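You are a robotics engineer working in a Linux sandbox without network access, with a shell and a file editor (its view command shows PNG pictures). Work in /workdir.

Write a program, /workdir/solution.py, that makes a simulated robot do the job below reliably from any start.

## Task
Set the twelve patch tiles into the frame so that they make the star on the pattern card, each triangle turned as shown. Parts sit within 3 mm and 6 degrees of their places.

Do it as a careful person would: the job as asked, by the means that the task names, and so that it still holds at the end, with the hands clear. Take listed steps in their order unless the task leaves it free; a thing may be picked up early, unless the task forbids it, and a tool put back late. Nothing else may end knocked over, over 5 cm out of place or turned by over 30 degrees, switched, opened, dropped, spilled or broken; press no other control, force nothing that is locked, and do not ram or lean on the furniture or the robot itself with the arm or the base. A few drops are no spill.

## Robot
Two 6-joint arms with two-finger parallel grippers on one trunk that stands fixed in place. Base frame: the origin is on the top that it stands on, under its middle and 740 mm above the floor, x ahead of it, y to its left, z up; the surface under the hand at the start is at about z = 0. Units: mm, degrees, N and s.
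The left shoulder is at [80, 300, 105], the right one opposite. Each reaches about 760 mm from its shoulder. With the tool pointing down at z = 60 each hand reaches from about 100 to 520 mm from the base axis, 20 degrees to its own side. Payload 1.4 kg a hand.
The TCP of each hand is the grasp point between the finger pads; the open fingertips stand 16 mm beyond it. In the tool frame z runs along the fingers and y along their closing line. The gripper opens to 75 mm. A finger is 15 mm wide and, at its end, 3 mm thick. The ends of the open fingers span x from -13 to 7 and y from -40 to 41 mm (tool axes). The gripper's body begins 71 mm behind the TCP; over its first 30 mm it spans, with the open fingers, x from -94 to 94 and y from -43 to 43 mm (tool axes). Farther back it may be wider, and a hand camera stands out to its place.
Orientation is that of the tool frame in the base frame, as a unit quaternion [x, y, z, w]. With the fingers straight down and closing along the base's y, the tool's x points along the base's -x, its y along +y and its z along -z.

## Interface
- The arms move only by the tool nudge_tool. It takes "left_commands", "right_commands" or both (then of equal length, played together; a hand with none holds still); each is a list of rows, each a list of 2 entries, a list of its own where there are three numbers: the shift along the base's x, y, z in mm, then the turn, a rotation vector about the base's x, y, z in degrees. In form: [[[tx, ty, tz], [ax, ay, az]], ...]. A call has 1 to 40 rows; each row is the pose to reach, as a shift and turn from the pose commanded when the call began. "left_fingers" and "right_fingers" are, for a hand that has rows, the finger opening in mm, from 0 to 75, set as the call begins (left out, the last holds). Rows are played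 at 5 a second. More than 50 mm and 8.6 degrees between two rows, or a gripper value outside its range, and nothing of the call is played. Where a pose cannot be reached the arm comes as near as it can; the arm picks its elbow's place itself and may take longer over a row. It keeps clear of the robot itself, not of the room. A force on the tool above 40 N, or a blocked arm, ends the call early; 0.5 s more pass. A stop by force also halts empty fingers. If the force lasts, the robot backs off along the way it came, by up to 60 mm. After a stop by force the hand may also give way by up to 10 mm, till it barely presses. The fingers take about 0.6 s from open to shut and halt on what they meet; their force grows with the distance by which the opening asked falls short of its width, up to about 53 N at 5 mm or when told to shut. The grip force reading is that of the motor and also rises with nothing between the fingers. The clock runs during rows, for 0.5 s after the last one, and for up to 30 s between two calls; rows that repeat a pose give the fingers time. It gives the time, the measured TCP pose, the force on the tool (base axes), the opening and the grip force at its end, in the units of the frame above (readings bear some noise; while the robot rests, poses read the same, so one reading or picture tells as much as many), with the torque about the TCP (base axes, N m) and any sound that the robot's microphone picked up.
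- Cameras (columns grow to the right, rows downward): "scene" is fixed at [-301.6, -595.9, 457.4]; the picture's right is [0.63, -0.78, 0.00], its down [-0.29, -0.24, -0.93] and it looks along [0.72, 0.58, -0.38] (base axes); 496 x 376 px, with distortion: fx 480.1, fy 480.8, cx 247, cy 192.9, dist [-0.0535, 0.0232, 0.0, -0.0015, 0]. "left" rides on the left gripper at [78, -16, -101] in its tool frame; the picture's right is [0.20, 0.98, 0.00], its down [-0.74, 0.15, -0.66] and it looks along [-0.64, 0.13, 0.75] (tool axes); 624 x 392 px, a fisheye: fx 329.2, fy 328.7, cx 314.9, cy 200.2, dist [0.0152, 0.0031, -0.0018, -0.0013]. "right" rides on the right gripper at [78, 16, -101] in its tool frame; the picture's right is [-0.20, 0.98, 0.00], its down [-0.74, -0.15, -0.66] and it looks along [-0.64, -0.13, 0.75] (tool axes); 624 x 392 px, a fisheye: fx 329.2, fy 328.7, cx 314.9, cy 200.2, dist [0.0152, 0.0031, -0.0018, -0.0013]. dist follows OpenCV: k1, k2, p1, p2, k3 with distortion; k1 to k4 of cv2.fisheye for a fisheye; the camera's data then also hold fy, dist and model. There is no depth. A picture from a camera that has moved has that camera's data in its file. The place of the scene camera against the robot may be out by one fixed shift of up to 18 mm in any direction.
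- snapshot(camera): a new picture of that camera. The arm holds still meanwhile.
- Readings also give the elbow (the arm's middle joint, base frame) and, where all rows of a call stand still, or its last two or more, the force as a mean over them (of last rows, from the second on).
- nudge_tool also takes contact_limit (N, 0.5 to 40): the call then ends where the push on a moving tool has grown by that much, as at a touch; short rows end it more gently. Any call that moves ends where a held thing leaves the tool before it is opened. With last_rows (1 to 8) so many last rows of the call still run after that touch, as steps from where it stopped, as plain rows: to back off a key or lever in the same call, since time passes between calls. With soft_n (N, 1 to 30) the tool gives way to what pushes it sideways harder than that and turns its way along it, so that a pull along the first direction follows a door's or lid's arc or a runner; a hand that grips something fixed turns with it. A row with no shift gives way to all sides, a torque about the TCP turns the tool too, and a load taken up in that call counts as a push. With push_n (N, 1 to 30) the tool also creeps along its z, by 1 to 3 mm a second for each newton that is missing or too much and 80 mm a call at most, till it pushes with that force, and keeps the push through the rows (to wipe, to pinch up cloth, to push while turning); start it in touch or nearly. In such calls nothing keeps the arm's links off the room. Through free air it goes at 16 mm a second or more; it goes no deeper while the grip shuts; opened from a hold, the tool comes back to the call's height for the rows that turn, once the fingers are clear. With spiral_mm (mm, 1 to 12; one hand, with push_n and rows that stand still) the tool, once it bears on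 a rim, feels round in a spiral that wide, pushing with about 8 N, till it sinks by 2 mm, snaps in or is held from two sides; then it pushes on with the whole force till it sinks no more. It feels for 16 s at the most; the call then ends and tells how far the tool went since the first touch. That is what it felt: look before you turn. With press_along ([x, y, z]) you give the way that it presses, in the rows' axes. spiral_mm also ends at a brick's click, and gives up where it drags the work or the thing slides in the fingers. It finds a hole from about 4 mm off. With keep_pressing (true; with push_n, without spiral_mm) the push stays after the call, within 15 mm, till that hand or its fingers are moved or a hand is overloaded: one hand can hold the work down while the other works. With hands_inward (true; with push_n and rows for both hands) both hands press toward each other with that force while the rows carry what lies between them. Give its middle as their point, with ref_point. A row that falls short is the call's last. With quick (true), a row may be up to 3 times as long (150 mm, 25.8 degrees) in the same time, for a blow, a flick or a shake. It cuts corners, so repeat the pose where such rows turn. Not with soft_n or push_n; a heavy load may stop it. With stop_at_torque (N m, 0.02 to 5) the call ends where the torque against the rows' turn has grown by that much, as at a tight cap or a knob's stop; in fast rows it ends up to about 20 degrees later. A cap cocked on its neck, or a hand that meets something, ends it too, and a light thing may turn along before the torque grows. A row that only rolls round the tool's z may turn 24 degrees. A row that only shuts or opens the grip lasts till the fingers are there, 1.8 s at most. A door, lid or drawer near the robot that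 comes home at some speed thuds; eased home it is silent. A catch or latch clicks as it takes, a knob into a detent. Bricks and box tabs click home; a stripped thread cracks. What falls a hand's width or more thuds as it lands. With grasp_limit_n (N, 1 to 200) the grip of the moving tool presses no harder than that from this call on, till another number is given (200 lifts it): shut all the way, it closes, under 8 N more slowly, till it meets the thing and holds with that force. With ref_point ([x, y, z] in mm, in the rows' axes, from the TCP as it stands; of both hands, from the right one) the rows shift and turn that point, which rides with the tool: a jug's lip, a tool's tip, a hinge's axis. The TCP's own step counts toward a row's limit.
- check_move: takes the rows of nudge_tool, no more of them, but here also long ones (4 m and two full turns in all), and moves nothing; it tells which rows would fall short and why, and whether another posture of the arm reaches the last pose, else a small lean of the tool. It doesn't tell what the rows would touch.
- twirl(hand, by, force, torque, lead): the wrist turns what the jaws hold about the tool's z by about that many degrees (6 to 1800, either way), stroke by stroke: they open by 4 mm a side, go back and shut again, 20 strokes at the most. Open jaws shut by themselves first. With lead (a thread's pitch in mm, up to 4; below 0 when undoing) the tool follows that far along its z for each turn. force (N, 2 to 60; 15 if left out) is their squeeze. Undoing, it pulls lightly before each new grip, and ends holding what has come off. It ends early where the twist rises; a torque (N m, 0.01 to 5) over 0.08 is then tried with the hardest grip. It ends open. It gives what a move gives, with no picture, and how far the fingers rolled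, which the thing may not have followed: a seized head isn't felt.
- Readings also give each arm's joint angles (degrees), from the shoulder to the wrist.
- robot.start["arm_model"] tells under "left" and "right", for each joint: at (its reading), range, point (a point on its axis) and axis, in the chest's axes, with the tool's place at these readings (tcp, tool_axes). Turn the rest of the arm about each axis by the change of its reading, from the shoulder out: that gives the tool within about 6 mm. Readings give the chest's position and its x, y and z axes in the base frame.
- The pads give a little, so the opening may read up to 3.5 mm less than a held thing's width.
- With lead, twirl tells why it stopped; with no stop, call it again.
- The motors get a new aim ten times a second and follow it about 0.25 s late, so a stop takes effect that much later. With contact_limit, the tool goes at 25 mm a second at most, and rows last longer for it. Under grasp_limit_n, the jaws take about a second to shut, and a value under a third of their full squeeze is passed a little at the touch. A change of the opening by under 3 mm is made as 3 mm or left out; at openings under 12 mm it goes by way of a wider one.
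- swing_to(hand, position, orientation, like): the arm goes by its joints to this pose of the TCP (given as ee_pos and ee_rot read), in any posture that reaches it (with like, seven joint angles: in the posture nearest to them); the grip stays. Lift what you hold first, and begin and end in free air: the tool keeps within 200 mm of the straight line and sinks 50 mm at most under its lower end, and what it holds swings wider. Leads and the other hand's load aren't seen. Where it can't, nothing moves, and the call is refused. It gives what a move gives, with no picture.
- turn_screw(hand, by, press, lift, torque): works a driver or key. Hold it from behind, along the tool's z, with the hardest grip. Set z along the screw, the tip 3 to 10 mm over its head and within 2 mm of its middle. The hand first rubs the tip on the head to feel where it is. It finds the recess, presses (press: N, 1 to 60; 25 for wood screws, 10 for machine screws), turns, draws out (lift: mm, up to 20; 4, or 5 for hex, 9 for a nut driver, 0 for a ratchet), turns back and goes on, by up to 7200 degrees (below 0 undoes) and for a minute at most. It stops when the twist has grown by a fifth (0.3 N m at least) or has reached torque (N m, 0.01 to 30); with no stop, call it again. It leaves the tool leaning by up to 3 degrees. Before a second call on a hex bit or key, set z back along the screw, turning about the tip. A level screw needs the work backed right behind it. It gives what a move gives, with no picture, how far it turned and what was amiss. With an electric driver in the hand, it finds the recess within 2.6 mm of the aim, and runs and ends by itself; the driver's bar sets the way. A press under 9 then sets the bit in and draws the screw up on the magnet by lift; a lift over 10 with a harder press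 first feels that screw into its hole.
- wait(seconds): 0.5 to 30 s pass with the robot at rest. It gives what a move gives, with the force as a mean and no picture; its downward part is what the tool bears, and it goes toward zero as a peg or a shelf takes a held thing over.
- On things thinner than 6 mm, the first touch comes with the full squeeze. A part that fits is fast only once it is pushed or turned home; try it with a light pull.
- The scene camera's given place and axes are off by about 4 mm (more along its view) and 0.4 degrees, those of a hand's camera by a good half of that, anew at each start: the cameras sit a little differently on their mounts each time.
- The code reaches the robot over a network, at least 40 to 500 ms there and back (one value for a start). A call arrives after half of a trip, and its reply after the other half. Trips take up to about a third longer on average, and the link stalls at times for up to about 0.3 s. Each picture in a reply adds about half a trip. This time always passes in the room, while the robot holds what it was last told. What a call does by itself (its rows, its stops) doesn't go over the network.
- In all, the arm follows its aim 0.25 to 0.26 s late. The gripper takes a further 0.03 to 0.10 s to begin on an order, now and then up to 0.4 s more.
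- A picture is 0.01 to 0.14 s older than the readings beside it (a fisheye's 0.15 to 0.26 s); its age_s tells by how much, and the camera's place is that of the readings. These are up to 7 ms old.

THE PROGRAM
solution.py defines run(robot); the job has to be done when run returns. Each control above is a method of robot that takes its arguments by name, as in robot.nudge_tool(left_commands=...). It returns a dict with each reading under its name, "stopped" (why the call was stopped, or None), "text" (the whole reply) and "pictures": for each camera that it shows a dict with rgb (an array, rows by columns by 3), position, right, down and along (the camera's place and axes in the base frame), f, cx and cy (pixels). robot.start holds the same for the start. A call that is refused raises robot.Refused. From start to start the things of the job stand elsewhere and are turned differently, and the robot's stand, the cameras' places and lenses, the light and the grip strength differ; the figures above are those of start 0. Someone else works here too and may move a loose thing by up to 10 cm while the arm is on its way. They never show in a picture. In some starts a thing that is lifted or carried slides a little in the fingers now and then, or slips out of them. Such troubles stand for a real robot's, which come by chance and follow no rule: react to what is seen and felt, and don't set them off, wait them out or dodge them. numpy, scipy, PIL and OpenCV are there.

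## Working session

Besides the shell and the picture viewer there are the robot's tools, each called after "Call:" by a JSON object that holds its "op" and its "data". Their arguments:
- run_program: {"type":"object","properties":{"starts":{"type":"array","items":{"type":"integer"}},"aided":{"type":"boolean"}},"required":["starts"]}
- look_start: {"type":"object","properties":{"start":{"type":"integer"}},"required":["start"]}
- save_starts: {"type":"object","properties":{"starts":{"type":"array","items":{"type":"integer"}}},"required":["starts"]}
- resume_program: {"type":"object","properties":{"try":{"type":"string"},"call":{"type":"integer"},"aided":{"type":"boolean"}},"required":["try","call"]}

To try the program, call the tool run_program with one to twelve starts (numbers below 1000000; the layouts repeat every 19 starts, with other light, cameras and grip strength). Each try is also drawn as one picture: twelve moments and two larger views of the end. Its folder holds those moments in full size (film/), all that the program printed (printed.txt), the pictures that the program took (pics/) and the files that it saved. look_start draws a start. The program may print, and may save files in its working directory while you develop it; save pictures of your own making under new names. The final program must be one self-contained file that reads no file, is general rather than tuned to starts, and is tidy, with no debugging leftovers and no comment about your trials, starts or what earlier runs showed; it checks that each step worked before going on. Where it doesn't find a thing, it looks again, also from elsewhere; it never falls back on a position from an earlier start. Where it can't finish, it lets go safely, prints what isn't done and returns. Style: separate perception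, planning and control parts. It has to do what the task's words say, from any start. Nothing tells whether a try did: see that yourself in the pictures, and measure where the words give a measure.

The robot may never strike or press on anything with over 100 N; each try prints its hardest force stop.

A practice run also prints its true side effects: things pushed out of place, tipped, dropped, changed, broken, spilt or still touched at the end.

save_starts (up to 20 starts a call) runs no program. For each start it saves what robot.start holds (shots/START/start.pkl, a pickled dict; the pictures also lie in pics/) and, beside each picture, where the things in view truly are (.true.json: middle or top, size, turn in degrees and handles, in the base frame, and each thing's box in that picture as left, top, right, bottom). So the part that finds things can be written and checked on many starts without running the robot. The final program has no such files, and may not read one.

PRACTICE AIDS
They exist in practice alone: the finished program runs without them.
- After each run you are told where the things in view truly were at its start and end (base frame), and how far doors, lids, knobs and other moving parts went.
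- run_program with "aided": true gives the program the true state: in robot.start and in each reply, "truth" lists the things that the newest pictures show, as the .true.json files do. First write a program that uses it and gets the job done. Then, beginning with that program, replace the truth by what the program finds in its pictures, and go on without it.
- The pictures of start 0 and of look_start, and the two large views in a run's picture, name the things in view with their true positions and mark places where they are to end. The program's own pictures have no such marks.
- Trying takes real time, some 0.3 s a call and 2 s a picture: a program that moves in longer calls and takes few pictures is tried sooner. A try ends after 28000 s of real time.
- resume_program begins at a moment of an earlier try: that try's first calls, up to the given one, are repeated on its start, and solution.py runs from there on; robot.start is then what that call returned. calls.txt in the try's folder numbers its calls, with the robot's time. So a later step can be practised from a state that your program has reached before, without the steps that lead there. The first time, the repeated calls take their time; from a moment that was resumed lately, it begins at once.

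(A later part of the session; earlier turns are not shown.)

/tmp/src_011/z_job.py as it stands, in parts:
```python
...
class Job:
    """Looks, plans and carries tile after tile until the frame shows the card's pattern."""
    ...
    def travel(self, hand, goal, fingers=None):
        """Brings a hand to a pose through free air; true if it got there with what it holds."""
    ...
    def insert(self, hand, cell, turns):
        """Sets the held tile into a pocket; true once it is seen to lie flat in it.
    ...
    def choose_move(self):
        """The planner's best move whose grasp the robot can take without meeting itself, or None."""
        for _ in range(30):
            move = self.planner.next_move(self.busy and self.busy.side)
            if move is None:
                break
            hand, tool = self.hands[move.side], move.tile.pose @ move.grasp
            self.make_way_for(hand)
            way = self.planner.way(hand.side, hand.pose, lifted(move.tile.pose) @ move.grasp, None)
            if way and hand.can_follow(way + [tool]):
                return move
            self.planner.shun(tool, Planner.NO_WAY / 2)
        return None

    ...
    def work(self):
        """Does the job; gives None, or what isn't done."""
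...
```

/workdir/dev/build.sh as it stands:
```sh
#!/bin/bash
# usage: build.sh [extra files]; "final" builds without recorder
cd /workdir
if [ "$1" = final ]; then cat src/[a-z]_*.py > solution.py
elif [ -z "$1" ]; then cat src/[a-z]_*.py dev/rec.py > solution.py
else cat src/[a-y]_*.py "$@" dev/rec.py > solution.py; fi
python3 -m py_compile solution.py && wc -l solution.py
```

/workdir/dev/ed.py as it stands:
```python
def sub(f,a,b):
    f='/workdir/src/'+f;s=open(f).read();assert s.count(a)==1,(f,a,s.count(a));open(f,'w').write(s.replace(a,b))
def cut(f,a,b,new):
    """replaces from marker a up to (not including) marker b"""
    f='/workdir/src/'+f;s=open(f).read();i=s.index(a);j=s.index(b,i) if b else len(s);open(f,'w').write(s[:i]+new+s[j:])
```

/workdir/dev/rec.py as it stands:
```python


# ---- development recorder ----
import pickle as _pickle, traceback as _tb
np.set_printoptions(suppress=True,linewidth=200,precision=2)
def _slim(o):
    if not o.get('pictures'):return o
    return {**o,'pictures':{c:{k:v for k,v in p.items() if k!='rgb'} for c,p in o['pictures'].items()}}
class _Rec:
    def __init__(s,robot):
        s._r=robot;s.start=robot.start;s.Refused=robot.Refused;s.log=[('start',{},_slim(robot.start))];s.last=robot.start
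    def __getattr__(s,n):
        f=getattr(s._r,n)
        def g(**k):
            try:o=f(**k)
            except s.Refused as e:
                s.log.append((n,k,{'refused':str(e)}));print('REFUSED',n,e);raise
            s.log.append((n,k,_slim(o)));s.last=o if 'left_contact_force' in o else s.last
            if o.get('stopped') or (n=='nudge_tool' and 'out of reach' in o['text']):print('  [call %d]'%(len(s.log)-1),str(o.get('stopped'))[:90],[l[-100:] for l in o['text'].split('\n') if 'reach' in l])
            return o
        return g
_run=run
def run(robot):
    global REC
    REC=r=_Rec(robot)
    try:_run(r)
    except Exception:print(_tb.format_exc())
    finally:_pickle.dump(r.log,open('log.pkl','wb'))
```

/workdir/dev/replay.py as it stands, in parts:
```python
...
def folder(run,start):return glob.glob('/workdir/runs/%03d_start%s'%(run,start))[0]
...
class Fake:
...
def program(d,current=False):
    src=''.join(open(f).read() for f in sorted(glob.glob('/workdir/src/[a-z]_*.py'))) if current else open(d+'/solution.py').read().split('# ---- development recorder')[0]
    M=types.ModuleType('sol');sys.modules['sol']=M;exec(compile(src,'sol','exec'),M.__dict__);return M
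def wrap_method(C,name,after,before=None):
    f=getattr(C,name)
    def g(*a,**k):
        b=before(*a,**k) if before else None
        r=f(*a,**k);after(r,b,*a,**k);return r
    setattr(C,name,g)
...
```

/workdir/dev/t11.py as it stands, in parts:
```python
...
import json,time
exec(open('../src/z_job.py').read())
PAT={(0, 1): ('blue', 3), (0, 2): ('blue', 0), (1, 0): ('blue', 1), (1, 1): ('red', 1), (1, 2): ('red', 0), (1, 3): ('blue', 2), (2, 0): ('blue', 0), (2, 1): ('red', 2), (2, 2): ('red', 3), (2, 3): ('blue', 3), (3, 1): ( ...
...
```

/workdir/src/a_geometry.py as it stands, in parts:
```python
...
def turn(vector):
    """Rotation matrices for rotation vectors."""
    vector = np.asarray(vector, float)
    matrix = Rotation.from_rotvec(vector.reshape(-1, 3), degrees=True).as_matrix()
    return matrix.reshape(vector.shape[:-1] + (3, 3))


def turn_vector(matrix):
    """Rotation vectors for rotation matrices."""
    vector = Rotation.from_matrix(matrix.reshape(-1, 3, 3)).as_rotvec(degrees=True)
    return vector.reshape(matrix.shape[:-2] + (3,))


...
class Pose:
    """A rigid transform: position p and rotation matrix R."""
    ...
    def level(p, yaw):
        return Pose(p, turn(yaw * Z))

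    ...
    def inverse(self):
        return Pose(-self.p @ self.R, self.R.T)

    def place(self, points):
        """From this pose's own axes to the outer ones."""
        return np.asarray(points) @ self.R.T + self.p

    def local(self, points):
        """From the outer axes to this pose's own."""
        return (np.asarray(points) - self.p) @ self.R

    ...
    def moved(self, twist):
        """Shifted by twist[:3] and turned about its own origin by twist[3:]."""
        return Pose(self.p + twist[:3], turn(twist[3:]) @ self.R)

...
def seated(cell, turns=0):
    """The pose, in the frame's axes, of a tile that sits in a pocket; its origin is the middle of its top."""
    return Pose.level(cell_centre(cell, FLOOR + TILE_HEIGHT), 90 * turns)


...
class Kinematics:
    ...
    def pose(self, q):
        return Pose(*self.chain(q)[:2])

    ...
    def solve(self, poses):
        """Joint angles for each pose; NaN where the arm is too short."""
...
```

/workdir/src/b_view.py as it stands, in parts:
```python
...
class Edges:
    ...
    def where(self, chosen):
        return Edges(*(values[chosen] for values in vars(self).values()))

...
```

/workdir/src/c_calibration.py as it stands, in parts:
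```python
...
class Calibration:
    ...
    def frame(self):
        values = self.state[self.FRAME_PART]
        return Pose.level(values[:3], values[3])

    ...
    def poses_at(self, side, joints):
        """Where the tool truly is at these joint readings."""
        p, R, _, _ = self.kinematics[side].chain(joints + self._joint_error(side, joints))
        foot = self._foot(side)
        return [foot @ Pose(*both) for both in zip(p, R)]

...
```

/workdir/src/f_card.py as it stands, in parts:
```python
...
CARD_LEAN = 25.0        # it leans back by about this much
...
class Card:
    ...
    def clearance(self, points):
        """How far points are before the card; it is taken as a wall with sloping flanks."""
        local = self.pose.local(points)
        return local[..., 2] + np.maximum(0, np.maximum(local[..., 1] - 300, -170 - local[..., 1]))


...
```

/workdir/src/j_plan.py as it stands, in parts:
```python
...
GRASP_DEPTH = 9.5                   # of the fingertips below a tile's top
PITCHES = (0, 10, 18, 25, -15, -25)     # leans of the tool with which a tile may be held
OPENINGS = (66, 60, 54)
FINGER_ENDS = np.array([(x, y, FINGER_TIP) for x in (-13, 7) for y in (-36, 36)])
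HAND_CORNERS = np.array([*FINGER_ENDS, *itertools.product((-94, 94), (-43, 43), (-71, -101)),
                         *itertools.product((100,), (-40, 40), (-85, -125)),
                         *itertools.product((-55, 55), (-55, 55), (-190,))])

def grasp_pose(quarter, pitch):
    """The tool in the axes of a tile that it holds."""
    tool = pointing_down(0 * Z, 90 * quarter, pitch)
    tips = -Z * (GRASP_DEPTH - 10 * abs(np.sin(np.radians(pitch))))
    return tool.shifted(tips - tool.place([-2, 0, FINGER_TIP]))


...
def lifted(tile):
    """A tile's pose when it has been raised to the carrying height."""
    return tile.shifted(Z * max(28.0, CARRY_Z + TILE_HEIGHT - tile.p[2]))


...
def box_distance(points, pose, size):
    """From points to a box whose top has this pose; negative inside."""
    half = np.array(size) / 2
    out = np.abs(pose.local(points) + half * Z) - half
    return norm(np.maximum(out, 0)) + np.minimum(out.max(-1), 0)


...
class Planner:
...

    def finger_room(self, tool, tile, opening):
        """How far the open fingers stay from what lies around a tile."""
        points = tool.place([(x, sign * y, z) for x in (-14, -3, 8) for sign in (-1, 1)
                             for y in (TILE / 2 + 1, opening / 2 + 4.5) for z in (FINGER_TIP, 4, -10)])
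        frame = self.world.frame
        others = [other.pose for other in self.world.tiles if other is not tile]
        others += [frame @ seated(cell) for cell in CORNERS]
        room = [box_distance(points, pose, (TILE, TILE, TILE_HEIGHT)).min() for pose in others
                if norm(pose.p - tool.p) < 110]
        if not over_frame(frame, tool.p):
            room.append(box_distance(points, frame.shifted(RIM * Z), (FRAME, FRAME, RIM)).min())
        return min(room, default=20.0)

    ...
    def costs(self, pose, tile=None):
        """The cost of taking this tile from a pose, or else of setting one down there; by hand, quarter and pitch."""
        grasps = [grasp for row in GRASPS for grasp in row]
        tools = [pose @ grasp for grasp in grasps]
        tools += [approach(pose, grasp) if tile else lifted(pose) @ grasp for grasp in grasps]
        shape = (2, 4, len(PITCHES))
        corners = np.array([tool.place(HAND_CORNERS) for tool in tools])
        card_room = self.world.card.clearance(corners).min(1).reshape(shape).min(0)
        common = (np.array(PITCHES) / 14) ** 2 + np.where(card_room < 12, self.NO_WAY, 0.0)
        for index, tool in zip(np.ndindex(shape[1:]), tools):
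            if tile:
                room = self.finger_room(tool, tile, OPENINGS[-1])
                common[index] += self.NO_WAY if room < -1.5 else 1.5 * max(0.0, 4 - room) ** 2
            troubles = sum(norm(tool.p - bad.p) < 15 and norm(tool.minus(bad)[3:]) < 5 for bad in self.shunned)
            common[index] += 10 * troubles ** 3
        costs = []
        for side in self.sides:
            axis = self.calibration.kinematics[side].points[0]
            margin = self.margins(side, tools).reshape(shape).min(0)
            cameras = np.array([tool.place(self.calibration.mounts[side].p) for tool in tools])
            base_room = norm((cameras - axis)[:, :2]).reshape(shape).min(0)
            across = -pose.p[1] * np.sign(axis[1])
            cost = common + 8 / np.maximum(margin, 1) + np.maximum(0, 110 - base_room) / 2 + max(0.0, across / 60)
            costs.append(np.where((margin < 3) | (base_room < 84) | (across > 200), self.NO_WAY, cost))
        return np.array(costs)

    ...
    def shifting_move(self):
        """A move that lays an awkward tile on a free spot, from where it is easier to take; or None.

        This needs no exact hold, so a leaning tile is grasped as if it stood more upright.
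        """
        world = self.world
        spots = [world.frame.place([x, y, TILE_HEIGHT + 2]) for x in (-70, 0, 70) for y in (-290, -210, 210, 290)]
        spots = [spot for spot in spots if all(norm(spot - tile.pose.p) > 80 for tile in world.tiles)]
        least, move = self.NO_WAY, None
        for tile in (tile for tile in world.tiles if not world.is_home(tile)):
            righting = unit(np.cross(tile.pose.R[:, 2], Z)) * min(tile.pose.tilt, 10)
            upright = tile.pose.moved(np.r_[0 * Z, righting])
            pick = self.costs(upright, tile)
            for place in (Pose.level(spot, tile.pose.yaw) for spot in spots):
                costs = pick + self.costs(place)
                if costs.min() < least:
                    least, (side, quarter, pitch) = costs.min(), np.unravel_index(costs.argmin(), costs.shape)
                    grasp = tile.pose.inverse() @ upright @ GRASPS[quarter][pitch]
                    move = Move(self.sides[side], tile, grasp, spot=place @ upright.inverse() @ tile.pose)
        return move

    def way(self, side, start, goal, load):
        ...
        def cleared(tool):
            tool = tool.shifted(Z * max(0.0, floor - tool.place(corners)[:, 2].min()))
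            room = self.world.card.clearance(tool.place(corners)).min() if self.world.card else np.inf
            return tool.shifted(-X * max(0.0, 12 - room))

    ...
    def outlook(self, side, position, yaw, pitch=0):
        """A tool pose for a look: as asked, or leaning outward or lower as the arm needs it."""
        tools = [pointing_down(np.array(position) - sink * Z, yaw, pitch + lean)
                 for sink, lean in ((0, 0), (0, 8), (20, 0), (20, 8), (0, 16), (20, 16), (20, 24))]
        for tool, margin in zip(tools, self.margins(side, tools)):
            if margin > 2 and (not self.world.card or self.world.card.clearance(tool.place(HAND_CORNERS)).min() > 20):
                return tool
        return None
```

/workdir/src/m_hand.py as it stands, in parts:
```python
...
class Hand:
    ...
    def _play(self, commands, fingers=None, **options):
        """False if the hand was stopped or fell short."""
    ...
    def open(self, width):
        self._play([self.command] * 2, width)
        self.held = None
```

View /workdir/runs/013_start23/film/05_133s.png

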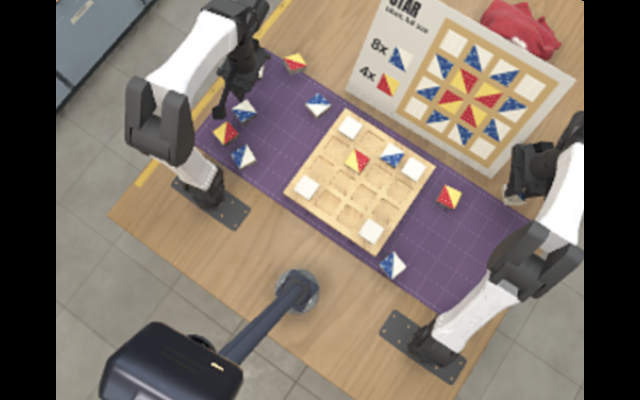

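```bash
cd /workdir; cat > dev/t32.py <<'E'
"""clearance of the hand from the true card along the executed moves"""
import sys;sys.path.insert(0,'/workdir/dev')
from replay import *
import json
run,start=int(sys.argv[1]),sys.argv[2]
d=folder(run,start);R=Fake(d);M=program(d)
C=[t for f in glob.glob('/workdir/shots/%d/pics/*.true.json'%(int(start)%19)) for t in json.load(open(f))['things'] if 'pattern card' in t['name']][0]
foot=M.Pose.level([*C['centre'][:2],0],C['yaw']+90)@M.Pose([-96.5,0,0],M.turn(-60*M.Y))
box=foot@M.Pose([153,0,0])
H=M.HAND_CORNERS;P=np.vstack([H]+[H[i]+t*(H[j]-H[i]) for i in range(len(H)) for j in range(i) if (np.abs(H[i]-H[j])>1e-6).sum()==1 for t in np.linspace(0,1,12)])
def before(h,commands,*a,**k):
    ps=[h.calibration.poses_at(h.side,h.arm.solve([c]))[0] for c in commands]
    dist=[M.box_distance(p.place(P),box,(306,420,4)) for p in ps];m=[x.min() for x in dist];i=int(np.argmin(m))
    if m[i]<25:print(R.i+1,h.side,'row',i,'of',len(m),'dist %.1f'%m[i],ps[i].p,'point',P[dist[i].argmin()],'model %.1f'%job.world.card.clearance(ps[i].place(H)).min() if job.world.card else '')
wrap_method(M.Hand,'_play',lambda *a,**k:None,before)
job=M.Job(R)
if len(sys.argv)>3:R.stop=int(sys.argv[3])
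try:job.work()
except End:pass
c=job.world.card.pose;print('card est in true foot axes',foot.local(c.p),M.turn_vector(foot.R.T@c.R),'frame',job.world.frame.p)
E
export OMP_NUM_THREADS=1 OPENBLAS_NUM_THREADS=1; python3 dev/t32.py 13 23 > /tmp/o1 & python3 dev/t32.py 13 25 >/tmp/o2; wait; cat /tmp/o1 /tmp/o2;  python3 dev/t32.py 13 32 > /tmp/o1 & python3 dev/t32.py 13 34 >/tmp/o2; wait; cat /tmp/o1 /tmp/o2
```

```text
65 right row 17 of 24 dist 14.4 [ 444.6 -208.2   80.2] point [-94. -43. -71.] model 11.9
67 right row 5 of 7 dist 22.0 [ 449.8 -282.2   35.3] point [-94.   11.7 -71. ] model 19.7
69 right row 0 of 1 dist 22.6 [ 449.2 -282.3   36. ] point [-94.   11.7 -71. ] model 19.8
card est in true foot axes [146.1 -65.    0. ] [-1.  -0.  -3.8] frame [292.6  29.4   8.4]
card est in true foot axes [117.5 -82.8  -9. ] [-2.4  2.5 -2.4] frame [353.7 -78.9   6. ]
card est in true foot axes [159.8 -63.4  -2.5] [ 0.1 -0.2  0.1] frame [353.2 -67.5   8.5]Traceback (most recent call last):
  File "/workdir/dev/t32.py", line 7, in <module>
    C=[t for f in glob.glob('/workdir/shots/%d/pics/*.true.json'%(int(start)%19)) for t in json.load(open(f))['things'] if 'pattern card' in t['name']][0]
      ~~~~~~~~~~~~~~~~~~~~~~~~~~~~~~~~~~~~~~~~~~~~~~~~~~~~~~~~~~~~~~~~~~~~~~~~~~~~~~~~~~~~~~~~~~~~~~~~~~~~~~~~~~~~~~~~~~~~~~~~~~~~~~~~~~~~~~~~~~~~~~~~~^^^
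IndexError: list index out of range
```

```bash
cd /workdir; sed -n '/^  46 /,/^  73 /p' /tmp/trace_13_32.txt | cut -c1-190;  sed -n '/^ 189 /,/^ 218 /p' /tmp/trace_13_23.txt | cut -c1-190; sed -n '/^ 19[2-9] MOVE/,/^ 217 /p;/^ 27[0-9] /,$p' /tmp/trace_13_32.txt | cut -c1-190; grep -h -A3 '^5[12]\b' runs/013_start32/calls.txt | cut -c1-300
```

```text
  46 MOVE right blue [ 331.5 -253.6   25.5] yaw 91 tilt 3.9 None -> (3, 2) 1 pitch 10
  48     look r 061_right [ 312.  -253.2   78.5] frame True 278/329 s1.4 seen 4 known 12 open 11  F [ 0.5  0.9 -0.4]
  50     look r 063_right [ 327.5 -256.3   33.3] frame True 158/199 s1.1 seen 4 known 12 open 11  F [0.3 0.2 0.9]
  51     shut 42.9
  52   pick True
  55     look r 069_right [ 319.5 -256.    77.3] frame True 243/281 s1.0 seen 4 known 12 open 11  F [-0.6 -0.9 -0.9]
  56 MOVE right blue [ 321.7 -256.3   24.7] yaw 90 tilt 1.1 None -> (3, 2) 1 pitch 10
  58     look r 073_right [ 308.2 -254.6   78. ] frame True 252/312 s0.8 seen 4 known 12 open 11  F [ 2.5 -0.1  0.1]
  60     look r 075_right [ 317.4 -254.8   33.6] frame True 174/222 s1.8 seen 3 known 12 open 11  F [-0.5  0.2  0.4]
  62     shut 42.9
  63   pick True
  65     look r 082_right [442.9 -55.4  77.6] frame True 216/216 s1.5 seen 3 known 11 open 11 held[-3.  -0.   7.3] rel[ 1.2 -1.8 36.5 -0.1  0.3 -0. ] F [-6.3 -4.3 -1.5]
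  67     look r 084_right [442.2 -54.   51.9] frame True 191/191 s1.9 seen 1 known 11 open 11 held[-3.2 -0.1  7.4] rel[ 0.8 -0.5 10.6 -0.1  0.1  0.2] F [ 3.2  1.3 -0.2]
  69     look r 086_right [440.5 -54.2  41.3] frame True 172/172 s1.0 seen 1 known 11 open 11 held[-3.  -0.1  7.2] rel[-0.8 -0.6  0.3  0.   0.1 -0.1] F [2.8 0.9 1. ]
  69   insert True
  72     look r 090_right [438.8 -55.   73.2] frame True 221/237 s0.7 seen 4 known 12 open 10  F [ 0.3 -0.5 -1.1]
  73 MOVE right blue [ 321.3 -352.5   23.8] yaw -17 tilt 0.7 None -> (2, 0) 0 pitch 0
 189 MOVE left red [205.9 361.7  26.7] yaw -106 tilt 0.4 None -> (1, 1) 1 pitch 0
 191     look l 227_left [206.8 359.7  80.5] frame False 0/0 seen 1 known 12 open 3  F [1.4 1.  0.4]
 193     look l 229_left [204.5 359.7  33.4] frame False 0/0 seen 1 known 12 open 3  F [ 0.  -0.7  1.1]
 194     shut 43.0
 195   pick True
 198     look l 234_left [205.5 358.   77.4] frame False 0/0 seen 1 known 12 open 3  F [ 1.3 -0.3 -0.6]
 199 MOVE left red [206.6 361.5  27.4] yaw -106 tilt 0.8 None -> (1, 1) 1 pitch 0
 201     look l 238_left [206.2 359.4  77. ] frame False 0/0 seen 1 known 12 open 3  F [-1.5 -1.2 -0.3]
 203     look l 240_left [205.5 359.1  34.5] frame False 0/0 seen 1 known 12 open 3  F [1.9 1.2 1. ]
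 204     shut 43.0
 205   pick True
 208     look l 246_left [263.7   2.4  78.8] frame True 151/151 s1.0 seen 6 known 11 open 3 held[-3.1  1.   8.2] rel[ 1.8  0.6 34.  -0.2 -0.2  0.3] F [ 0.  -0.9 -0.4]
 210     look l 248_left [263.2   2.1  57.6] frame True 86/86 s1.6 seen 7 known 11 open 3 held[-2.9  1.   7.8] rel[ 1.3  0.5 13.2 -0.4 -0.2  0.2] F [ 0.7 -0.1  0.1]
 212     look l 250_left [262.4   1.3  55.3] frame True 84/84 s0.8 seen 7 known 11 open 3 held[-3.  1.  8.] rel[ 0.5 -0.4 10.6  0.  -0.  -0.3] F [-0.3 -0.1  0.4]
 214     look l 252_left [261.4   1.4  44.6] frame True 72/72 s0.7 seen 7 known 11 open 3 held[-3.2  1.1  8.3] rel[-0.4 -0.5 -0.4  0.1  0.2 -0.1] F [ 1.4 -0.9  0.1]
 214   insert True
 217     look l 255_left [261.4   1.4  73.6] frame True 148/159 s0.5 seen 8 known 12 open 2  F [-0.8  1.3 -1.3]
 218   cannot follow
 192 MOVE left red [461.4 234.7  23.7] yaw -113 tilt 0.4 None -> (2, 2) 3 pitch 18
 194     look l 228_left [439.4 240.9  83.4] frame True 87/87 s1.3 seen 3 known 12 open 4  F [ 2.5 -0.6  0.5]
 196     look l 230_left [456.8 237.4  32.6] frame False 43/57 s8.9 seen 2 known 12 open 4  F [-0.9 -0.3  0.1]
 198     shut 42.9
 199   pick True
 201     look l 235_left [377.4 -47.8  76.9] frame True 140/144 s2.5 seen 5 known 11 open 4 held[-3.7 -0.4  9.7] rel[-0.5  1.7 34.6  0.7  0.5 -0.4] F [-3.3  3.3 -1.4]
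 203     look l 237_left [379.4 -48.7  55.3] frame True 133/135 s1.3 seen 5 known 11 open 4 held[-3.4 -0.4  9.1] rel[ 1.1  0.9 13.5  0.5 -0.4  0.1] F [ 0.3 -0.1  1. ]
 205     look l 240_left [377.9 -48.9  51. ] frame True 109/114 s0.7 seen 5 known 11 open 4 held[-3.4 -0.3  8.9] rel[-0.6  0.6  9.4 -0.2 -0.4  0.1] F [ 2.6 -3.4 -0.1]
 207     look l 242_left [379.1 -50.5  47.4] frame True 103/111 s0.8 seen 6 known 11 open 4 held[-3.5 -0.3  9.1] rel[ 0.7 -1.1  5.5 -0.3 -0.   0.1] F [ 0.1 -3.   5.3]
 209     look l 244_left [378.9 -50.   78.9] frame True 139/141 s1.3 seen 5 known 11 open 4 held[-3.6 -0.4  9.3] rel[ 0.5 -0.5 36.8 -0.   0.4 -0.1] F [ 2.4 -1.9  0.4]
 211     look l 246_left [378.6 -48.4  53.3] frame True 129/134 s1.5 seen 5 known 11 open 4 held[-3.4 -0.4  9. ] rel[ 0.   1.2 11.5  0.1 -0.2  0.1] F [ 2.9 -3.2  1.2]
 213     look l 248_left [378.3 -48.6  42.7] frame True 99/101 s1.3 seen 6 known 11 open 4 held[-3.5 -0.4  9.1] rel[-0.4  0.9  0.9 -0.3 -0.2  0. ] F [-3.5  4.  -1.2]
 213   insert True
 216     look l 251_left [379.  -48.9  76.4] frame True 137/158 s1.2 seen 7 known 12 open 3  F [-2.   2.2 -1.3]
 217 MOVE left blue [460.5 130.8  21.9] yaw 175 tilt 0.6 None -> (1, 3) 2 pitch 10
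 271     look l 310_left [ 266.6 -101.8   71.5] frame True 70/99 s1.4 seen 8 known 12 open 0  F [-0.6  2.6 -1.3]
 273     look l 312_left [302.9 -31.9  92.8] frame True 147/150 s2.2 seen 10 known 12 open 0  F [-3.3  3.8 -3. ]
 276     look r 316_right [ 300.6 -123.7   89.2] frame True 150/152 s1.0 seen 8 known 12 open 0  F [-2.3 -1.4 -0.9]
 278     look r 318_right [ 392.2 -123.8   90.9] frame True 132/132 s0.9 seen 5 known 12 open 0  F [-3.5 -0.8 -1.1]
 281     look l 321_left [389.9 -33.7  91.4] frame True 98/100 s1.0 seen 6 known 12 open 0  F [-3.1  2.6 -0.5]
 283     look l 323_left [318.9 -67.5  93.1] frame True 121/125 s1.3 seen 8 known 12 open 0  F [-1.8  2.5 -1.1]
 286     look r 327_right [310.8 -85.9  89.9] frame True 132/134 s0.8 seen 9 known 12 open 1  F [-2.5 -1.7 -0.7]
 286   inspect False
 287 MOVE right red [ 323.9 -108.7   31.9] yaw 90 tilt 6.1 None -> (1, 1) 1 pitch 0
 289     look r 330_right [ 327.2 -115.6   78.2] frame True 115/115 s1.0 seen 8 known 12 open 0  F [-0.8  0.5  0.1]
 289   pick False
 291     look r 332_right [ 304.4 -122.2   90.2] frame True 152/155 s1.2 seen 9 known 12 open 0  F [2.6 2.7 0. ]
 294     look l 336_left [304.6 -32.8  92.4] frame True 145/149 s1.1 seen 10 known 12 open 0  F [-0.6  0.6  0.5]
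 296     look l 338_left [393.6 -37.4  92. ] frame True 104/109 s0.6 seen 6 known 12 open 0  F [-2.   1.3 -1.2]
 299     look r 341_right [ 395.  -125.7   90. ] frame True 131/131 s0.6 seen 5 known 12 open 0  F [-2.  -0.8 -0.8]
 301     look r 343_right [312.  -87.1  90.8] frame True 133/133 s0.6 seen 9 known 12 open 0  F [1.3 2.1 0.1]
 301   inspect True
51 95.4 s nudge_tool
52 97.2 s nudge_tool
53 98.4 s nudge_tool
54 99.4 s nudge_tool
55 99.5 s snapshot
```

```bash
cd /workdir; PYTHONPATH=dev python3 - <<'E'
from ed import *
cut('j_plan.py','HAND_CORNERS = ','\n\n\ndef grasp_pose','''HAND_OUTLINE = np.array([*FINGER_ENDS,
                         *itertools.product((-94, -47, 0, 47, 94), (-43, 0, 43), (-71, -101)),  # the gripper's body
                         *itertools.product((100,), (-40, 40), (-85, -125)),                    # the camera
                         *itertools.product((-70, 70), (-55, 55), (-190,))])                    # the wrist
CARD_ROOM = 35.0                    # kept from the card wherever that can be done''')
sub('j_plan.py','''        common = (np.array(PITCHES) / 14) ** 2 + np.where(card_room < 12, self.NO_WAY, 0.0)
''','''        common = np.where(card_room < 12, self.NO_WAY, (np.maximum(0, CARD_ROOM - card_room) / 8) ** 2)
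        common += (np.array(PITCHES) / 14) ** 2
''')
sub('j_plan.py','max(0.0, 12 - room))','max(0.0, CARD_ROOM - room) / np.cos(np.radians(CARD_LEAN)))')
sub('j_plan.py','''            if margin > 2 and (not self.world.card or self.world.card.clearance(tool.place(HAND_CORNERS)).min() > 20):
''','''            if margin > 2 and self.card_room(tool.place(HAND_CORNERS)) > CARD_ROOM:
''')
sub('j_plan.py','''            room = self.world.card.clearance(tool.place(corners)).min() if self.world.card else np.inf
''','''            room = self.card_room(tool.place(corners))
''')
sub('j_plan.py','''        corners = np.array([tool.place(HAND_CORNERS) for tool in tools])
        card_room = self.world.card.clearance(corners).min(1).reshape(shape).min(0)
''','''        card_room = np.reshape([self.card_room(tool.place(HAND_CORNERS)) for tool in tools], shape).min(0)
''')
sub('j_plan.py','''    def finger_room(''','''    def card_room(self, points):
        return self.world.card.clearance(points).min() if self.world.card else np.inf

    def finger_room(''')
sub('z_job.py','for _ in range(30):\n            move','for _ in range(60):\n            move')
E
sed -i 's/HAND_CORNERS/HAND_OUTLINE/g' src/*.py dev/t30.py; sed -i 's/H=M.HAND_CORNERS/H=getattr(M,"HAND_OUTLINE",None) if hasattr(M,"HAND_OUTLINE") else M.HAND_CORNERS/' dev/t32.py
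python3 - <<'E'
import pickle,glob,numpy as np
for f in sorted(glob.glob('/tmp/looks_1[123]_*.pkl')):
    L=pickle.load(open(f,'rb'));R=L[-1]['card'][1];print(round(np.degrees(np.arcsin(R[2,2])),1),end=' ')
E
cat dev/e5.py | head -40
```

```text
def big_dip(seat, tool, off=3.5, dip=7.0):
    toward = seat.R @ np.sign(seat.local(tool.place(100 * X)) * [1, 1, 0] + 1e-6 * (X + Y))
    axis = unit(np.cross(Z, toward))
    rim = RIM - FLOOR
    steps = ((-off, HOVER, dip), (-off, rim + 0.8, dip), (0, rim + 0.5, dip), (off, rim, dip), (off, rim, dip),
             (off, rim-2, dip*.6), (off*.7, 1, dip*.3), (0.5, -1.5, 0), (0, -1.5, 0))
    return [seat.moved(np.r_[toward * shift + height * Z, axis * dip]) for shift, height, dip in steps]


def run(robot):
    job = Job(robot)
    job.prepare()
    W = job.world
    rng = np.random.default_rng(1)
    def state(hand, cell, turns):
        W.calibration.loosen_frame(0.5, 0.15)
        job.look(hand)
        m = job.off_seat(hand, cell, turns)
        ok = m[2] < 3.5 and norm(m[:2]) < 3
        return ok, '%s %s F%s' % ('IN ' if ok else 'rim', np.round(m, 1), np.round(robot.last[hand.side + '_contact_force']))
    for side in ('left', 'right'):
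        hand = job.hands[side]
        job.planner.sides = list(job.hands)
        for _ in range(4):
            move = job.planner.next_move(side)
            if job.pick(hand if move.side == side else job.hands[move.side], move): break
        hand = job.hands[move.side]
        cells = [c for c in CELLS if not W.tiles_over(c) and job.planner.margins(hand.side, [W.frame @ seated(c, move.turns) @ move.grasp, lifted(W.frame @ seated(c, move.turns)) @ move.grasp]).min() > 5
                 and hand.sign * (W.frame @ seated(c)).p[1] > -90]
        for n in range(18):
            cell, turns = cells[rng.integers(len(cells))], move.turns
            if not job.line_up(hand, cell, turns):
                print('line_up failed'); continue
            f0 = W.frame
            seat = W.frame @ seated(cell, turns)
            kind = 'AAB'[n % 3]
            print(hand.side, kind, cell, 'hover', np.round(job.off_seat(hand, cell, turns), 1), end=' -> ')
            inv = hand.held.pose.inverse()Traceback (most recent call last):
  File "<stdin>", line 3, in <module>
KeyError: 'card'
```

```bash
cd /workdir; python3 - <<'E'
import pickle,glob,numpy as np
for f in sorted(glob.glob('/tmp/looks_1[23]_*.pkl')):
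    L=pickle.load(open(f,'rb'));R=L[-1]['card'][1];print(round(np.degrees(np.arcsin(R[2,2])),1),end=' ')
E
grep -n 'CARD_LEAN' src/*.py; cd dev; python3 t11.py | cut -c1-150; python3 t31.py 1 150
```

```text
30.3 29.8 29.8 29.7 29.7 29.9 29.8 29.7 30.0 29.6 32.5 29.8 src/f_card.py:5:CARD_LEAN = 25.0        # it leans back by about this much
src/f_card.py:76:        plane = Pose(expected + further * X, turn((CARD_LEAN - 90) * Y))
src/j_plan.py:190:            return tool.shifted(-X * max(0.0, CARD_ROOM - room) / np.cos(np.radians(CARD_LEAN)))
0 [345.0, 30.0] 12 0 r31:10 r20:0 r21:10 r10:0 r11:0 r01:0 l32:10 l23:0 l22:0 l13:0 l12:0 l02:0 way margin 5.2 0.7s
1 [345.0, 30.0] 12 0 r31:10 r20:10 r21:10 r10:0 r11:0 r01:0 l32:10 l23:0 l22:0 l12:0 l13:0 l02:0 way margin 5.3 0.7s
2 [345.0, 30.0] 12 0 r31:10 r20:0 r21:10 r10:0 r11:0 r01:0 l32:10 l23:0 l22:0 l13:0 l12:0 l02:0 way margin 5.1 0.7s
3 [295.0, -70.0] 12 0 r31:0 r20:0 r21:0 r10:0 r11:0 r01:0 l32:10 l23:0 l22:10 l13:0 l12:0 l02:0 way margin 8.6 0.6s
4 [295.0, 30.0] 12 0 r31:10 r21:0 r20:0 r10:0 r11:0 r01:0 l32:0 l23:0 l22:0 l13:0 l12:0 l02:0 way margin 4.8 0.7s
5 [345.0, -70.0] 12 0 r31:0 r32:10 r20:0 r21:0 r10:0 r12:0 l23:0 l22:10 l13:0 l11:10 l02:0 l01:0 way margin 7.0 0.7s
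6 [295.0, -20.0] 12 0 r31:0 r21:0 r20:0 r10:0 r11:0 r01:0 l32:10 l23:0 l22:0 l13:0 l12:0 l02:0 way margin 5.6 0.6s
7 [295.0, -20.0] 12 0 r31:0 r21:0 r20:0 r10:0 r11:0 r01:0 l32:10 l23:0 l22:10 l13:0 l12:0 l02:0 way margin 10.3 0.6s
8 [345.0, -20.0] 12 0 r31:10 r20:0 r21:0 r10:0 r11:0 r01:0 l32:10 l23:0 l22:10 l13:0 l12:0 l02:0 way margin 8.0 0.7s
9 [295.0, -20.0] 12 0 r31:0 r20:0 r21:0 r10:0 r11:0 r01:0 l32:10 l23:0 l22:0 l13:0 l12:0 l02:0 way margin 10.2 0.6s
10 [345.0, -20.0] 12 0 r31:10 r20:0 r21:0 r10:0 r11:0 r01:0 l32:10 l23:0 l22:10 l13:0 l12:0 l02:0 way margin 6.1 0.7s
11 [345.0, -70.0] 12 0 r31:0 r32:10 r20:0 r21:0 r11:0 r10:0 l23:0 l22:10 l13:0 l12:0 l02:0 l01:10 way margin 7.3 0.7s
12 [345.0, 30.0] 12 0 r31:10 r20:0 r21:10 r10:0 r11:0 r01:0 l32:10 l23:0 l22:0 l13:0 l12:0 l02:0 way margin 5.3 0.7s
13 [345.0, -70.0] 11 1 r31:0 r20:0 r21:0 r10:0 r11:10 r01:0 l23:0 l22:10 l13:0 l12:10 l02:0 way margin 7.5 0.6s
14 [345.0, 30.0] 12 0 r31:10 r20:0 r21:10 r10:0 r11:0 r01:0 l32:10 l23:0 l22:10 l13:0 l12:0 l02:0 way margin 5.1 0.7s
15 [345.0, -70.0] 11 1 r31:10 r20:0 r21:0 r10:0 r11:0 r01:0 l23:10 l22:10 l13:0 l12:0 l02:0 way margin 7.3 0.6s
16 [295.0, 30.0] 11 1 r20:0 r21:0 r10:0 r12:10 r01:0 l32:0 l23:0 l22:0 l13:0 l11:0 l02:0 way margin 11.5 0.6s
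17 [345.0, 30.0] 12 0 r31:10 r20:0 r21:10 r10:0 r11:0 r01:0 l32:10 l23:0 l22:0 l13:0 l12:0 l02:0 way margin 5.3 0.7s
18 [345.0, -70.0] 12 0 r31:0 r32:10 r21:0 r20:0 r10:0 r11:0 r01:0 l23:0 l22:10 l13:0 l12:0 l02:0 way margin 7.3 0.7s
345 -70 [508.4 200.4  25.5] tilt 18 yaw 51
345 -70 [ 509.7 -263.4   25.5] tilt 16 yaw 41
345 -20 [513.5 195.2  25.5] tilt 13 yaw 44
295 30 [462.9 202.2  25.5] tilt 13 yaw 55
295 -20 [457.9 218.7  25.5] tilt 18 yaw 51
295 -20 [461.4 195.8  25.5] tilt 15 yaw 36
[((False, 'direct'), 26), ((False, 'other'), 2), ((True, 'NONE'), 6), ((True, 'direct'), 51), ((True, 'other'), 21), ((True, 'shift'), 29)]
```

```bash
cd /workdir; sed -i 's/CARD_LEAN = 25.0 /CARD_LEAN = 30.0 /' src/f_card.py; cp src/j_plan.py /tmp/j_plan.keep; export OMP_NUM_THREADS=1 OPENBLAS_NUM_THREADS=1
echo righting15; sed -i 's/min(tile.pose.tilt, 10)/min(tile.pose.tilt, 15)/' src/j_plan.py; python3 dev/t31.py 1 250 & python3 dev/t31.py 2 250; wait; cp /tmp/j_plan.keep src/j_plan.py
echo pitch33; sed -i 's/PITCHES = (0, 10, 18, 25,/PITCHES = (0, 10, 18, 25, 32,/' src/j_plan.py; python3 dev/t31.py 1 250 & python3 dev/t31.py 2 250; wait; cp /tmp/j_plan.keep src/j_plan.py
```

```text
righting15
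345 -70 [508.4 200.4  25.5] tilt 18 yaw 51
345 -70 [ 509.7 -263.4   25.5] tilt 16 yaw 41
345 -20 [513.5 195.2  25.5] tilt 13 yaw 44
295 30 [462.9 202.2  25.5] tilt 13 yaw 55
295 -20 [457.9 218.7  25.5] tilt 18 yaw 51
295 -20 [461.4 195.8  25.5] tilt 15 yaw 36
[((False, 'direct'), 39), ((False, 'other'), 4), ((True, 'NONE'), 6), ((True, 'direct'), 88), ((True, 'other'), 36), ((True, 'shift'), 48)]
345 -70 [511.7 175.5  25.5] tilt 14 yaw 40
345 30 [512.8 213.4  25.5] tilt 13 yaw 39
[((False, 'direct'), 47), ((False, 'other'), 7), ((True, 'NONE'), 2), ((True, 'direct'), 76), ((True, 'other'), 35), ((True, 'shift'), 56)]
pitch33
345 -70 [511.7 175.5  25.5] tilt 14 yaw 40
345 30 [512.8 213.4  25.5] tilt 13 yaw 39
[((False, 'direct'), 47), ((False, 'other'), 7), ((True, 'NONE'), 2), ((True, 'direct'), 115), ((True, 'other'), 43), ((True, 'shift'), 9)]
345 -70 [508.4 200.4  25.5] tilt 18 yaw 51
345 -70 [ 509.7 -263.4   25.5] tilt 16 yaw 41
345 -20 [513.5 195.2  25.5] tilt 13 yaw 44
295 30 [462.9 202.2  25.5] tilt 13 yaw 55
295 -20 [457.9 218.7  25.5] tilt 18 yaw 51
295 -20 [461.4 195.8  25.5] tilt 15 yaw 36
[((False, 'direct'), 39), ((False, 'other'), 4), ((True, 'NONE'), 6), ((True, 'direct'), 122), ((True, 'other'), 43), ((True, 'shift'), 7)]
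```

```bash
cd /workdir; diff src/j_plan.py /tmp/j_plan.keep && echo restored; grep -n 'PITCHES = \|min(tile.pose.tilt' src/j_plan.py; cat > dev/e6.py <<'E'


# experiment: now and then the tile is let fall over or beside the frame
_bring_over = Job.bring_over
_rng = None
def _dropping(self, hand, cell, turns):
    global _rng, _left
    if _rng is None:
        _rng, _left = np.random.default_rng(int(abs(self.world.frame.p[0]) * 100) % 1000), 6
    if _left and _rng.random() < 0.45:
        _left -= 1
        seat = self.world.frame @ seated(cell, turns)
        shift = np.r_[_rng.uniform(-60, 30), hand.sign * _rng.uniform(-30, 90), _rng.uniform(0, 15)]
        goal = lifted(seat).moved(np.r_[shift, 0, 0, _rng.uniform(-25, 25)])
        if self.travel(hand, goal @ hand.held.pose.inverse()):
            hand._play([hand.command] * 2, 60)
            hand._play([hand.command] * 3, 0)
            print('DROP at call', len(REC.log) - 1, self.world.frame.local(goal.p))
            return False
    return _bring_over(self, hand, cell, turns)
Job.bring_over = _dropping
E
dev/build.sh src/z_job.py dev/e6.py
```

```text
restored
8:PITCHES = (0, 10, 18, 25, -15, -25)     # leans of the tool with which a tile may be held
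171:            righting = unit(np.cross(tile.pose.R[:, 2], Z)) * min(tile.pose.tilt, 10)
1635 solution.py
```

Call:
{"op": "run_program", "data": {"starts": [0,3,5,8], "aided": true}}

```text
start 0: the program ran to its end; ended at 581 s after 328 calls; force stops 0; side effects: none; picture: runs/014_start0/film.png
truly, at the start (base frame, mm): red patch tile middle [430.0, -165.0, 18.0], turned -83.0 degrees; blue patch tile middle [470.0, -252.0, 18.0], turned -166.0 degrees; blue patch tile middle [457.0, 234.0, 18.0], turned 158.0 degrees; red patch tile middle [265.0, 210.0, 18.0], turned -176.0 degrees; blue patch tile middle [339.0, 236.0, 18.0], turned 176.0 degrees; blue patch tile middle [301.0, -321.0, 18.0], turned -81.0 degrees; red patch tile middle [289.0, 335.0, 18.0], turned 135.0 degrees; blue patch tile middle [378.0, -351.0, 18.0], turned 102.0 degrees; blue patch tile middle [201.0, -309.0, 18.0], turned 178.0 degrees; red patch tile middle [495.0, -323.0, 18.0], turned -80.0 degrees; blue patch tile middle [411.0, 389.0, 18.0], turned -91.0 degrees; blue patch tile middle [299.0, 411.0, 18.0], turned -31.0 degrees; patch frame middle [345.0, 30.0, 23.0], turned -90.0 degrees; purple work board middle [345.0, 30.0, 4.0], turned -90.0 degrees; star pattern card middle [626.0, -26.0, 133.0], turned -91.0 degrees
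truly, at the end (base frame, mm): red patch tile middle [315.0, 0.0, 28.0], turned -90.0 degrees; blue patch tile middle [375.0, -60.0, 28.0], turned -180.0 degrees; blue patch tile middle [255.0, 60.0, 28.0], turned -180.0 degrees; red patch tile middle [315.0, 60.0, 28.0], turned -179.0 degrees; blue patch tile middle [315.0, 120.0, 28.0], turned 0.0 degrees; blue patch tile middle [315.0, -60.0, 28.0], turned -90.0 degrees; red patch tile middle [375.0, 60.0, 28.0], turned 90.0 degrees; blue patch tile middle [375.0, 120.0, 28.0], turned 90.0 degrees; blue patch tile middle [255.0, 0.0, 28.0], turned 90.0 degrees; red patch tile middle [375.0, 0.0, 28.0], turned 0.0 degrees; blue patch tile middle [435.0, 60.0, 28.0], turned -90.0 degrees; blue patch tile middle [435.0, 0.0, 28.0], turned 0.0 degrees; patch frame middle [345.0, 30.0, 23.0], turned -90.0 degrees; purple work board middle [345.0, 30.0, 4.0], turned -90.0 degrees
DROP at call 74 [-21.77 -63.1   66.73]
DROP at call 88 [75.21 31.48 62.93]
DROP at call 154 [-17.98   2.89  75.48]
DROP at call 167 [-22.27 111.86  76.3 ]
DROP at call 180 [-19.79 116.34  66.4 ]
DROP at call 209 [-34.01 105.33  63.84]
All twelve tiles sit in the frame as the card shows.

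start 3: the program ran to its end; ended at 829 s after 423 calls; force stops 0; side effects: none; picture: runs/014_start3/film.png
truly, at the start (base frame, mm): red patch tile middle [435.0, -249.0, 18.0], turned 115.0 degrees; blue patch tile middle [437.0, -396.0, 18.0], turned 132.0 degrees; blue patch tile middle [380.0, 125.0, 18.0], turned -179.0 degrees; red patch tile middle [442.0, 297.0, 18.0], turned 78.0 degrees; blue patch tile middle [282.0, 294.0, 18.0], turned 58.0 degrees; blue patch tile middle [306.0, -353.0, 18.0], turned 155.0 degrees; red patch tile middle [364.0, 240.0, 18.0], turned -105.0 degrees; blue patch tile middle [352.0, -446.0, 18.0], turned 27.0 degrees; blue patch tile middle [233.0, -389.0, 18.0], turned -68.0 degrees; red patch tile middle [170.0, -238.0, 18.0], turned -97.0 degrees; blue patch tile middle [192.0, 158.0, 18.0], turned -46.0 degrees; blue patch tile middle [202.0, 267.0, 18.0], turned -8.0 degrees; pin box middle [345.0, -415.0, -105.0], turned -96.0 degrees; patch frame middle [295.0, -70.0, 23.0], turned -90.0 degrees; purple work board middle [295.0, -70.0, 4.0], turned -90.0 degrees; round tape measure middle [250.0, -410.0, -105.0], turned -50.0 degrees
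truly, at the end (base frame, mm): red patch tile middle [325.0, -100.0, 28.0], turned 0.0 degrees; blue patch tile middle [386.0, -40.0, 28.0], turned -90.0 degrees; blue patch tile middle [325.0, 20.0, 28.0], turned 90.0 degrees; red patch tile middle [326.0, -40.0, 28.0], turned 90.0 degrees; blue patch tile middle [206.0, -100.0, 28.0], turned 90.0 degrees; blue patch tile middle [265.0, -160.0, 28.0], turned -90.0 degrees; red patch tile middle [265.0, -40.0, 28.0], turned 180.0 degrees; blue patch tile middle [326.0, -160.0, 28.0], turned 180.0 degrees; blue patch tile middle [386.0, -100.0, 28.0], turned 0.0 degrees; red patch tile middle [265.0, -100.0, 28.0], turned -90.0 degrees; blue patch tile middle [266.0, 20.0, 28.0], turned 0.0 degrees; blue patch tile middle [206.0, -40.0, 28.0], turned 180.0 degrees; round tape measure middle [250.0, -410.0, -105.0], turned -50.0 degrees; pin box middle [345.0, -415.0, -105.0], turned -96.0 degrees; teal work board middle [250.0, -415.0, -118.0], turned -90.0 degrees; patch frame middle [295.0, -70.0, 23.0], turned -90.0 degrees
DROP at call 36 [ 63.64 -40.88  70.51]
DROP at call 100 [-16.19  -8.6   68.44]
DROP at call 220 [-25.42 109.02  64.57]
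DROP at call 262 [-119.59   57.92   64.27]
All twelve tiles sit in the frame as the card shows.

start 5: the program ran to its end; ended at 576 s after 332 calls; force stops 0; side effects: none; picture: runs/014_start5/film.png
truly, at the start (base frame, mm): red patch tile middle [478.0, -257.0, 18.0], turned 29.0 degrees; blue patch tile middle [497.0, -389.0, 18.0], turned -124.0 degrees; blue patch tile middle [449.0, 107.0, 18.0], turned -94.0 degrees; red patch tile middle [261.0, 295.0, 18.0], turned 34.0 degrees; blue patch tile middle [250.0, 125.0, 18.0], turned -91.0 degrees; blue patch tile middle [391.0, -444.0, 18.0], turned 71.0 degrees; red patch tile middle [380.0, 234.0, 18.0], turned 23.0 degrees; blue patch tile middle [241.0, -281.0, 18.0], turned -38.0 degrees; blue patch tile middle [225.0, -420.0, 18.0], turned -61.0 degrees; red patch tile middle [361.0, -329.0, 18.0], turned 15.0 degrees; blue patch tile middle [319.0, 109.0, 18.0], turned -69.0 degrees; blue patch tile middle [268.0, 211.0, 18.0], turned -174.0 degrees; label feeder middle [331.0, 260.0, -84.0], turned -90.0 degrees; patch frame middle [345.0, -70.0, 23.0], turned -90.0 degrees; purple work board middle [345.0, -70.0, 4.0], turned -90.0 degrees; star pattern card middle [641.0, -94.0, 133.0], turned -90.0 degrees
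truly, at the end (base frame, mm): red patch tile middle [315.0, -100.0, 28.0], turned -90.0 degrees; blue patch tile middle [435.0, -40.0, 28.0], turned -90.0 degrees; blue patch tile middle [255.0, -40.0, 28.0], turned -180.0 degrees; red patch tile middle [315.0, -40.0, 28.0], turned -180.0 degrees; blue patch tile middle [315.0, 20.0, 28.0], turned 0.0 degrees; blue patch tile middle [315.0, -160.0, 28.0], turned -90.0 degrees; red patch tile middle [375.0, -40.0, 28.0], turned 90.0 degrees; blue patch tile middle [375.0, -160.0, 28.0], turned -180.0 degrees; blue patch tile middle [435.0, -100.0, 28.0], turned 0.0 degrees; red patch tile middle [375.0, -100.0, 28.0], turned 0.0 degrees; blue patch tile middle [255.0, -100.0, 28.0], turned 90.0 degrees; blue patch tile middle [375.0, 20.0, 28.0], turned 90.0 degrees; label feeder middle [331.0, 260.0, -84.0], turned -90.0 degrees; patch frame middle [345.0, -70.0, 23.0], turned -90.0 degrees; purple work board middle [345.0, -70.0, 4.0], turned -90.0 degrees; grooved post middle [371.0, 304.0, -278.0], turned -82.0 degrees
DROP at call 35 [ 69.49 -25.5   77.29]
DROP at call 86 [72.1  44.94 64.4 ]
DROP at call 116 [ -17.   -103.46   69.55]
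DROP at call 145 [-50.43 -64.05  67.46]
DROP at call 175 [-4.2  -6.24 70.48]
DROP at call 189 [-28.42  -8.79  73.23]
All twelve tiles sit in the frame as the card shows.

start 8: the program ran to its end; ended at 550 s after 329 calls; force stops 0; side effects: none; picture: runs/014_start8/film.png
truly, at the start (base frame, mm): red patch tile middle [467.0, -227.0, 18.0], turned -101.0 degrees; blue patch tile middle [463.0, -367.0, 18.0], turned -49.0 degrees; blue patch tile middle [442.0, 194.0, 18.0], turned -11.0 degrees; red patch tile middle [260.0, 324.0, 18.0], turned 98.0 degrees; blue patch tile middle [280.0, 253.0, 18.0], turned 107.0 degrees; blue patch tile middle [300.0, -235.0, 18.0], turned -162.0 degrees; red patch tile middle [341.0, 345.0, 18.0], turned 78.0 degrees; blue patch tile middle [363.0, -379.0, 18.0], turned 162.0 degrees; blue patch tile middle [247.0, -376.0, 18.0], turned 61.0 degrees; red patch tile middle [218.0, -283.0, 18.0], turned -156.0 degrees; blue patch tile middle [340.0, 175.0, 18.0], turned -173.0 degrees; blue patch tile middle [445.0, 359.0, 18.0], turned 11.0 degrees; label feeder middle [331.0, 310.0, -84.0], turned -90.0 degrees; patch frame middle [345.0, -20.0, 23.0], turned -90.0 degrees; purple work board middle [345.0, -20.0, 4.0], turned -90.0 degrees; star pattern card middle [640.0, -32.0, 133.0], turned -90.0 degrees
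truly, at the end (base frame, mm): red patch tile middle [375.0, -50.0, 28.0], turned 0.0 degrees; blue patch tile middle [435.0, -50.0, 28.0], turned 0.0 degrees; blue patch tile middle [255.0, 10.0, 28.0], turned 180.0 degrees; red patch tile middle [315.0, 10.0, 28.0], turned 180.0 degrees; blue patch tile middle [375.0, 70.0, 28.0], turned 90.0 degrees; blue patch tile middle [375.0, -110.0, 28.0], turned -180.0 degrees; red patch tile middle [375.0, 10.0, 28.0], turned 90.0 degrees; blue patch tile middle [255.0, -50.0, 28.0], turned 90.0 degrees; blue patch tile middle [315.0, -110.0, 28.0], turned -90.0 degrees; red patch tile middle [315.0, -50.0, 28.0], turned -90.0 degrees; blue patch tile middle [435.0, 10.0, 28.0], turned -90.0 degrees; blue patch tile middle [315.0, 70.0, 28.0], turned 0.0 degrees; label feeder middle [331.0, 310.0, -84.0], turned -90.0 degrees; patch frame middle [345.0, -20.0, 23.0], turned -90.0 degrees; purple work board middle [345.0, -20.0, 4.0], turned -90.0 degrees; grooved post middle [371.0, 354.0, -278.0], turned -82.0 degrees
DROP at call 75 [ 34.92 -74.21  66.28]
DROP at call 88 [ -25.61 -108.27   65.73]
DROP at call 101 [ -6.23 -69.34  64.31]
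DROP at call 114 [ 33.21 -28.19  65.56]
DROP at call 177 [-106.42  -67.52   73.45]
DROP at call 191 [-66.17 -18.44  76.33]
All twelve tiles sit in the frame as the card shows.
```

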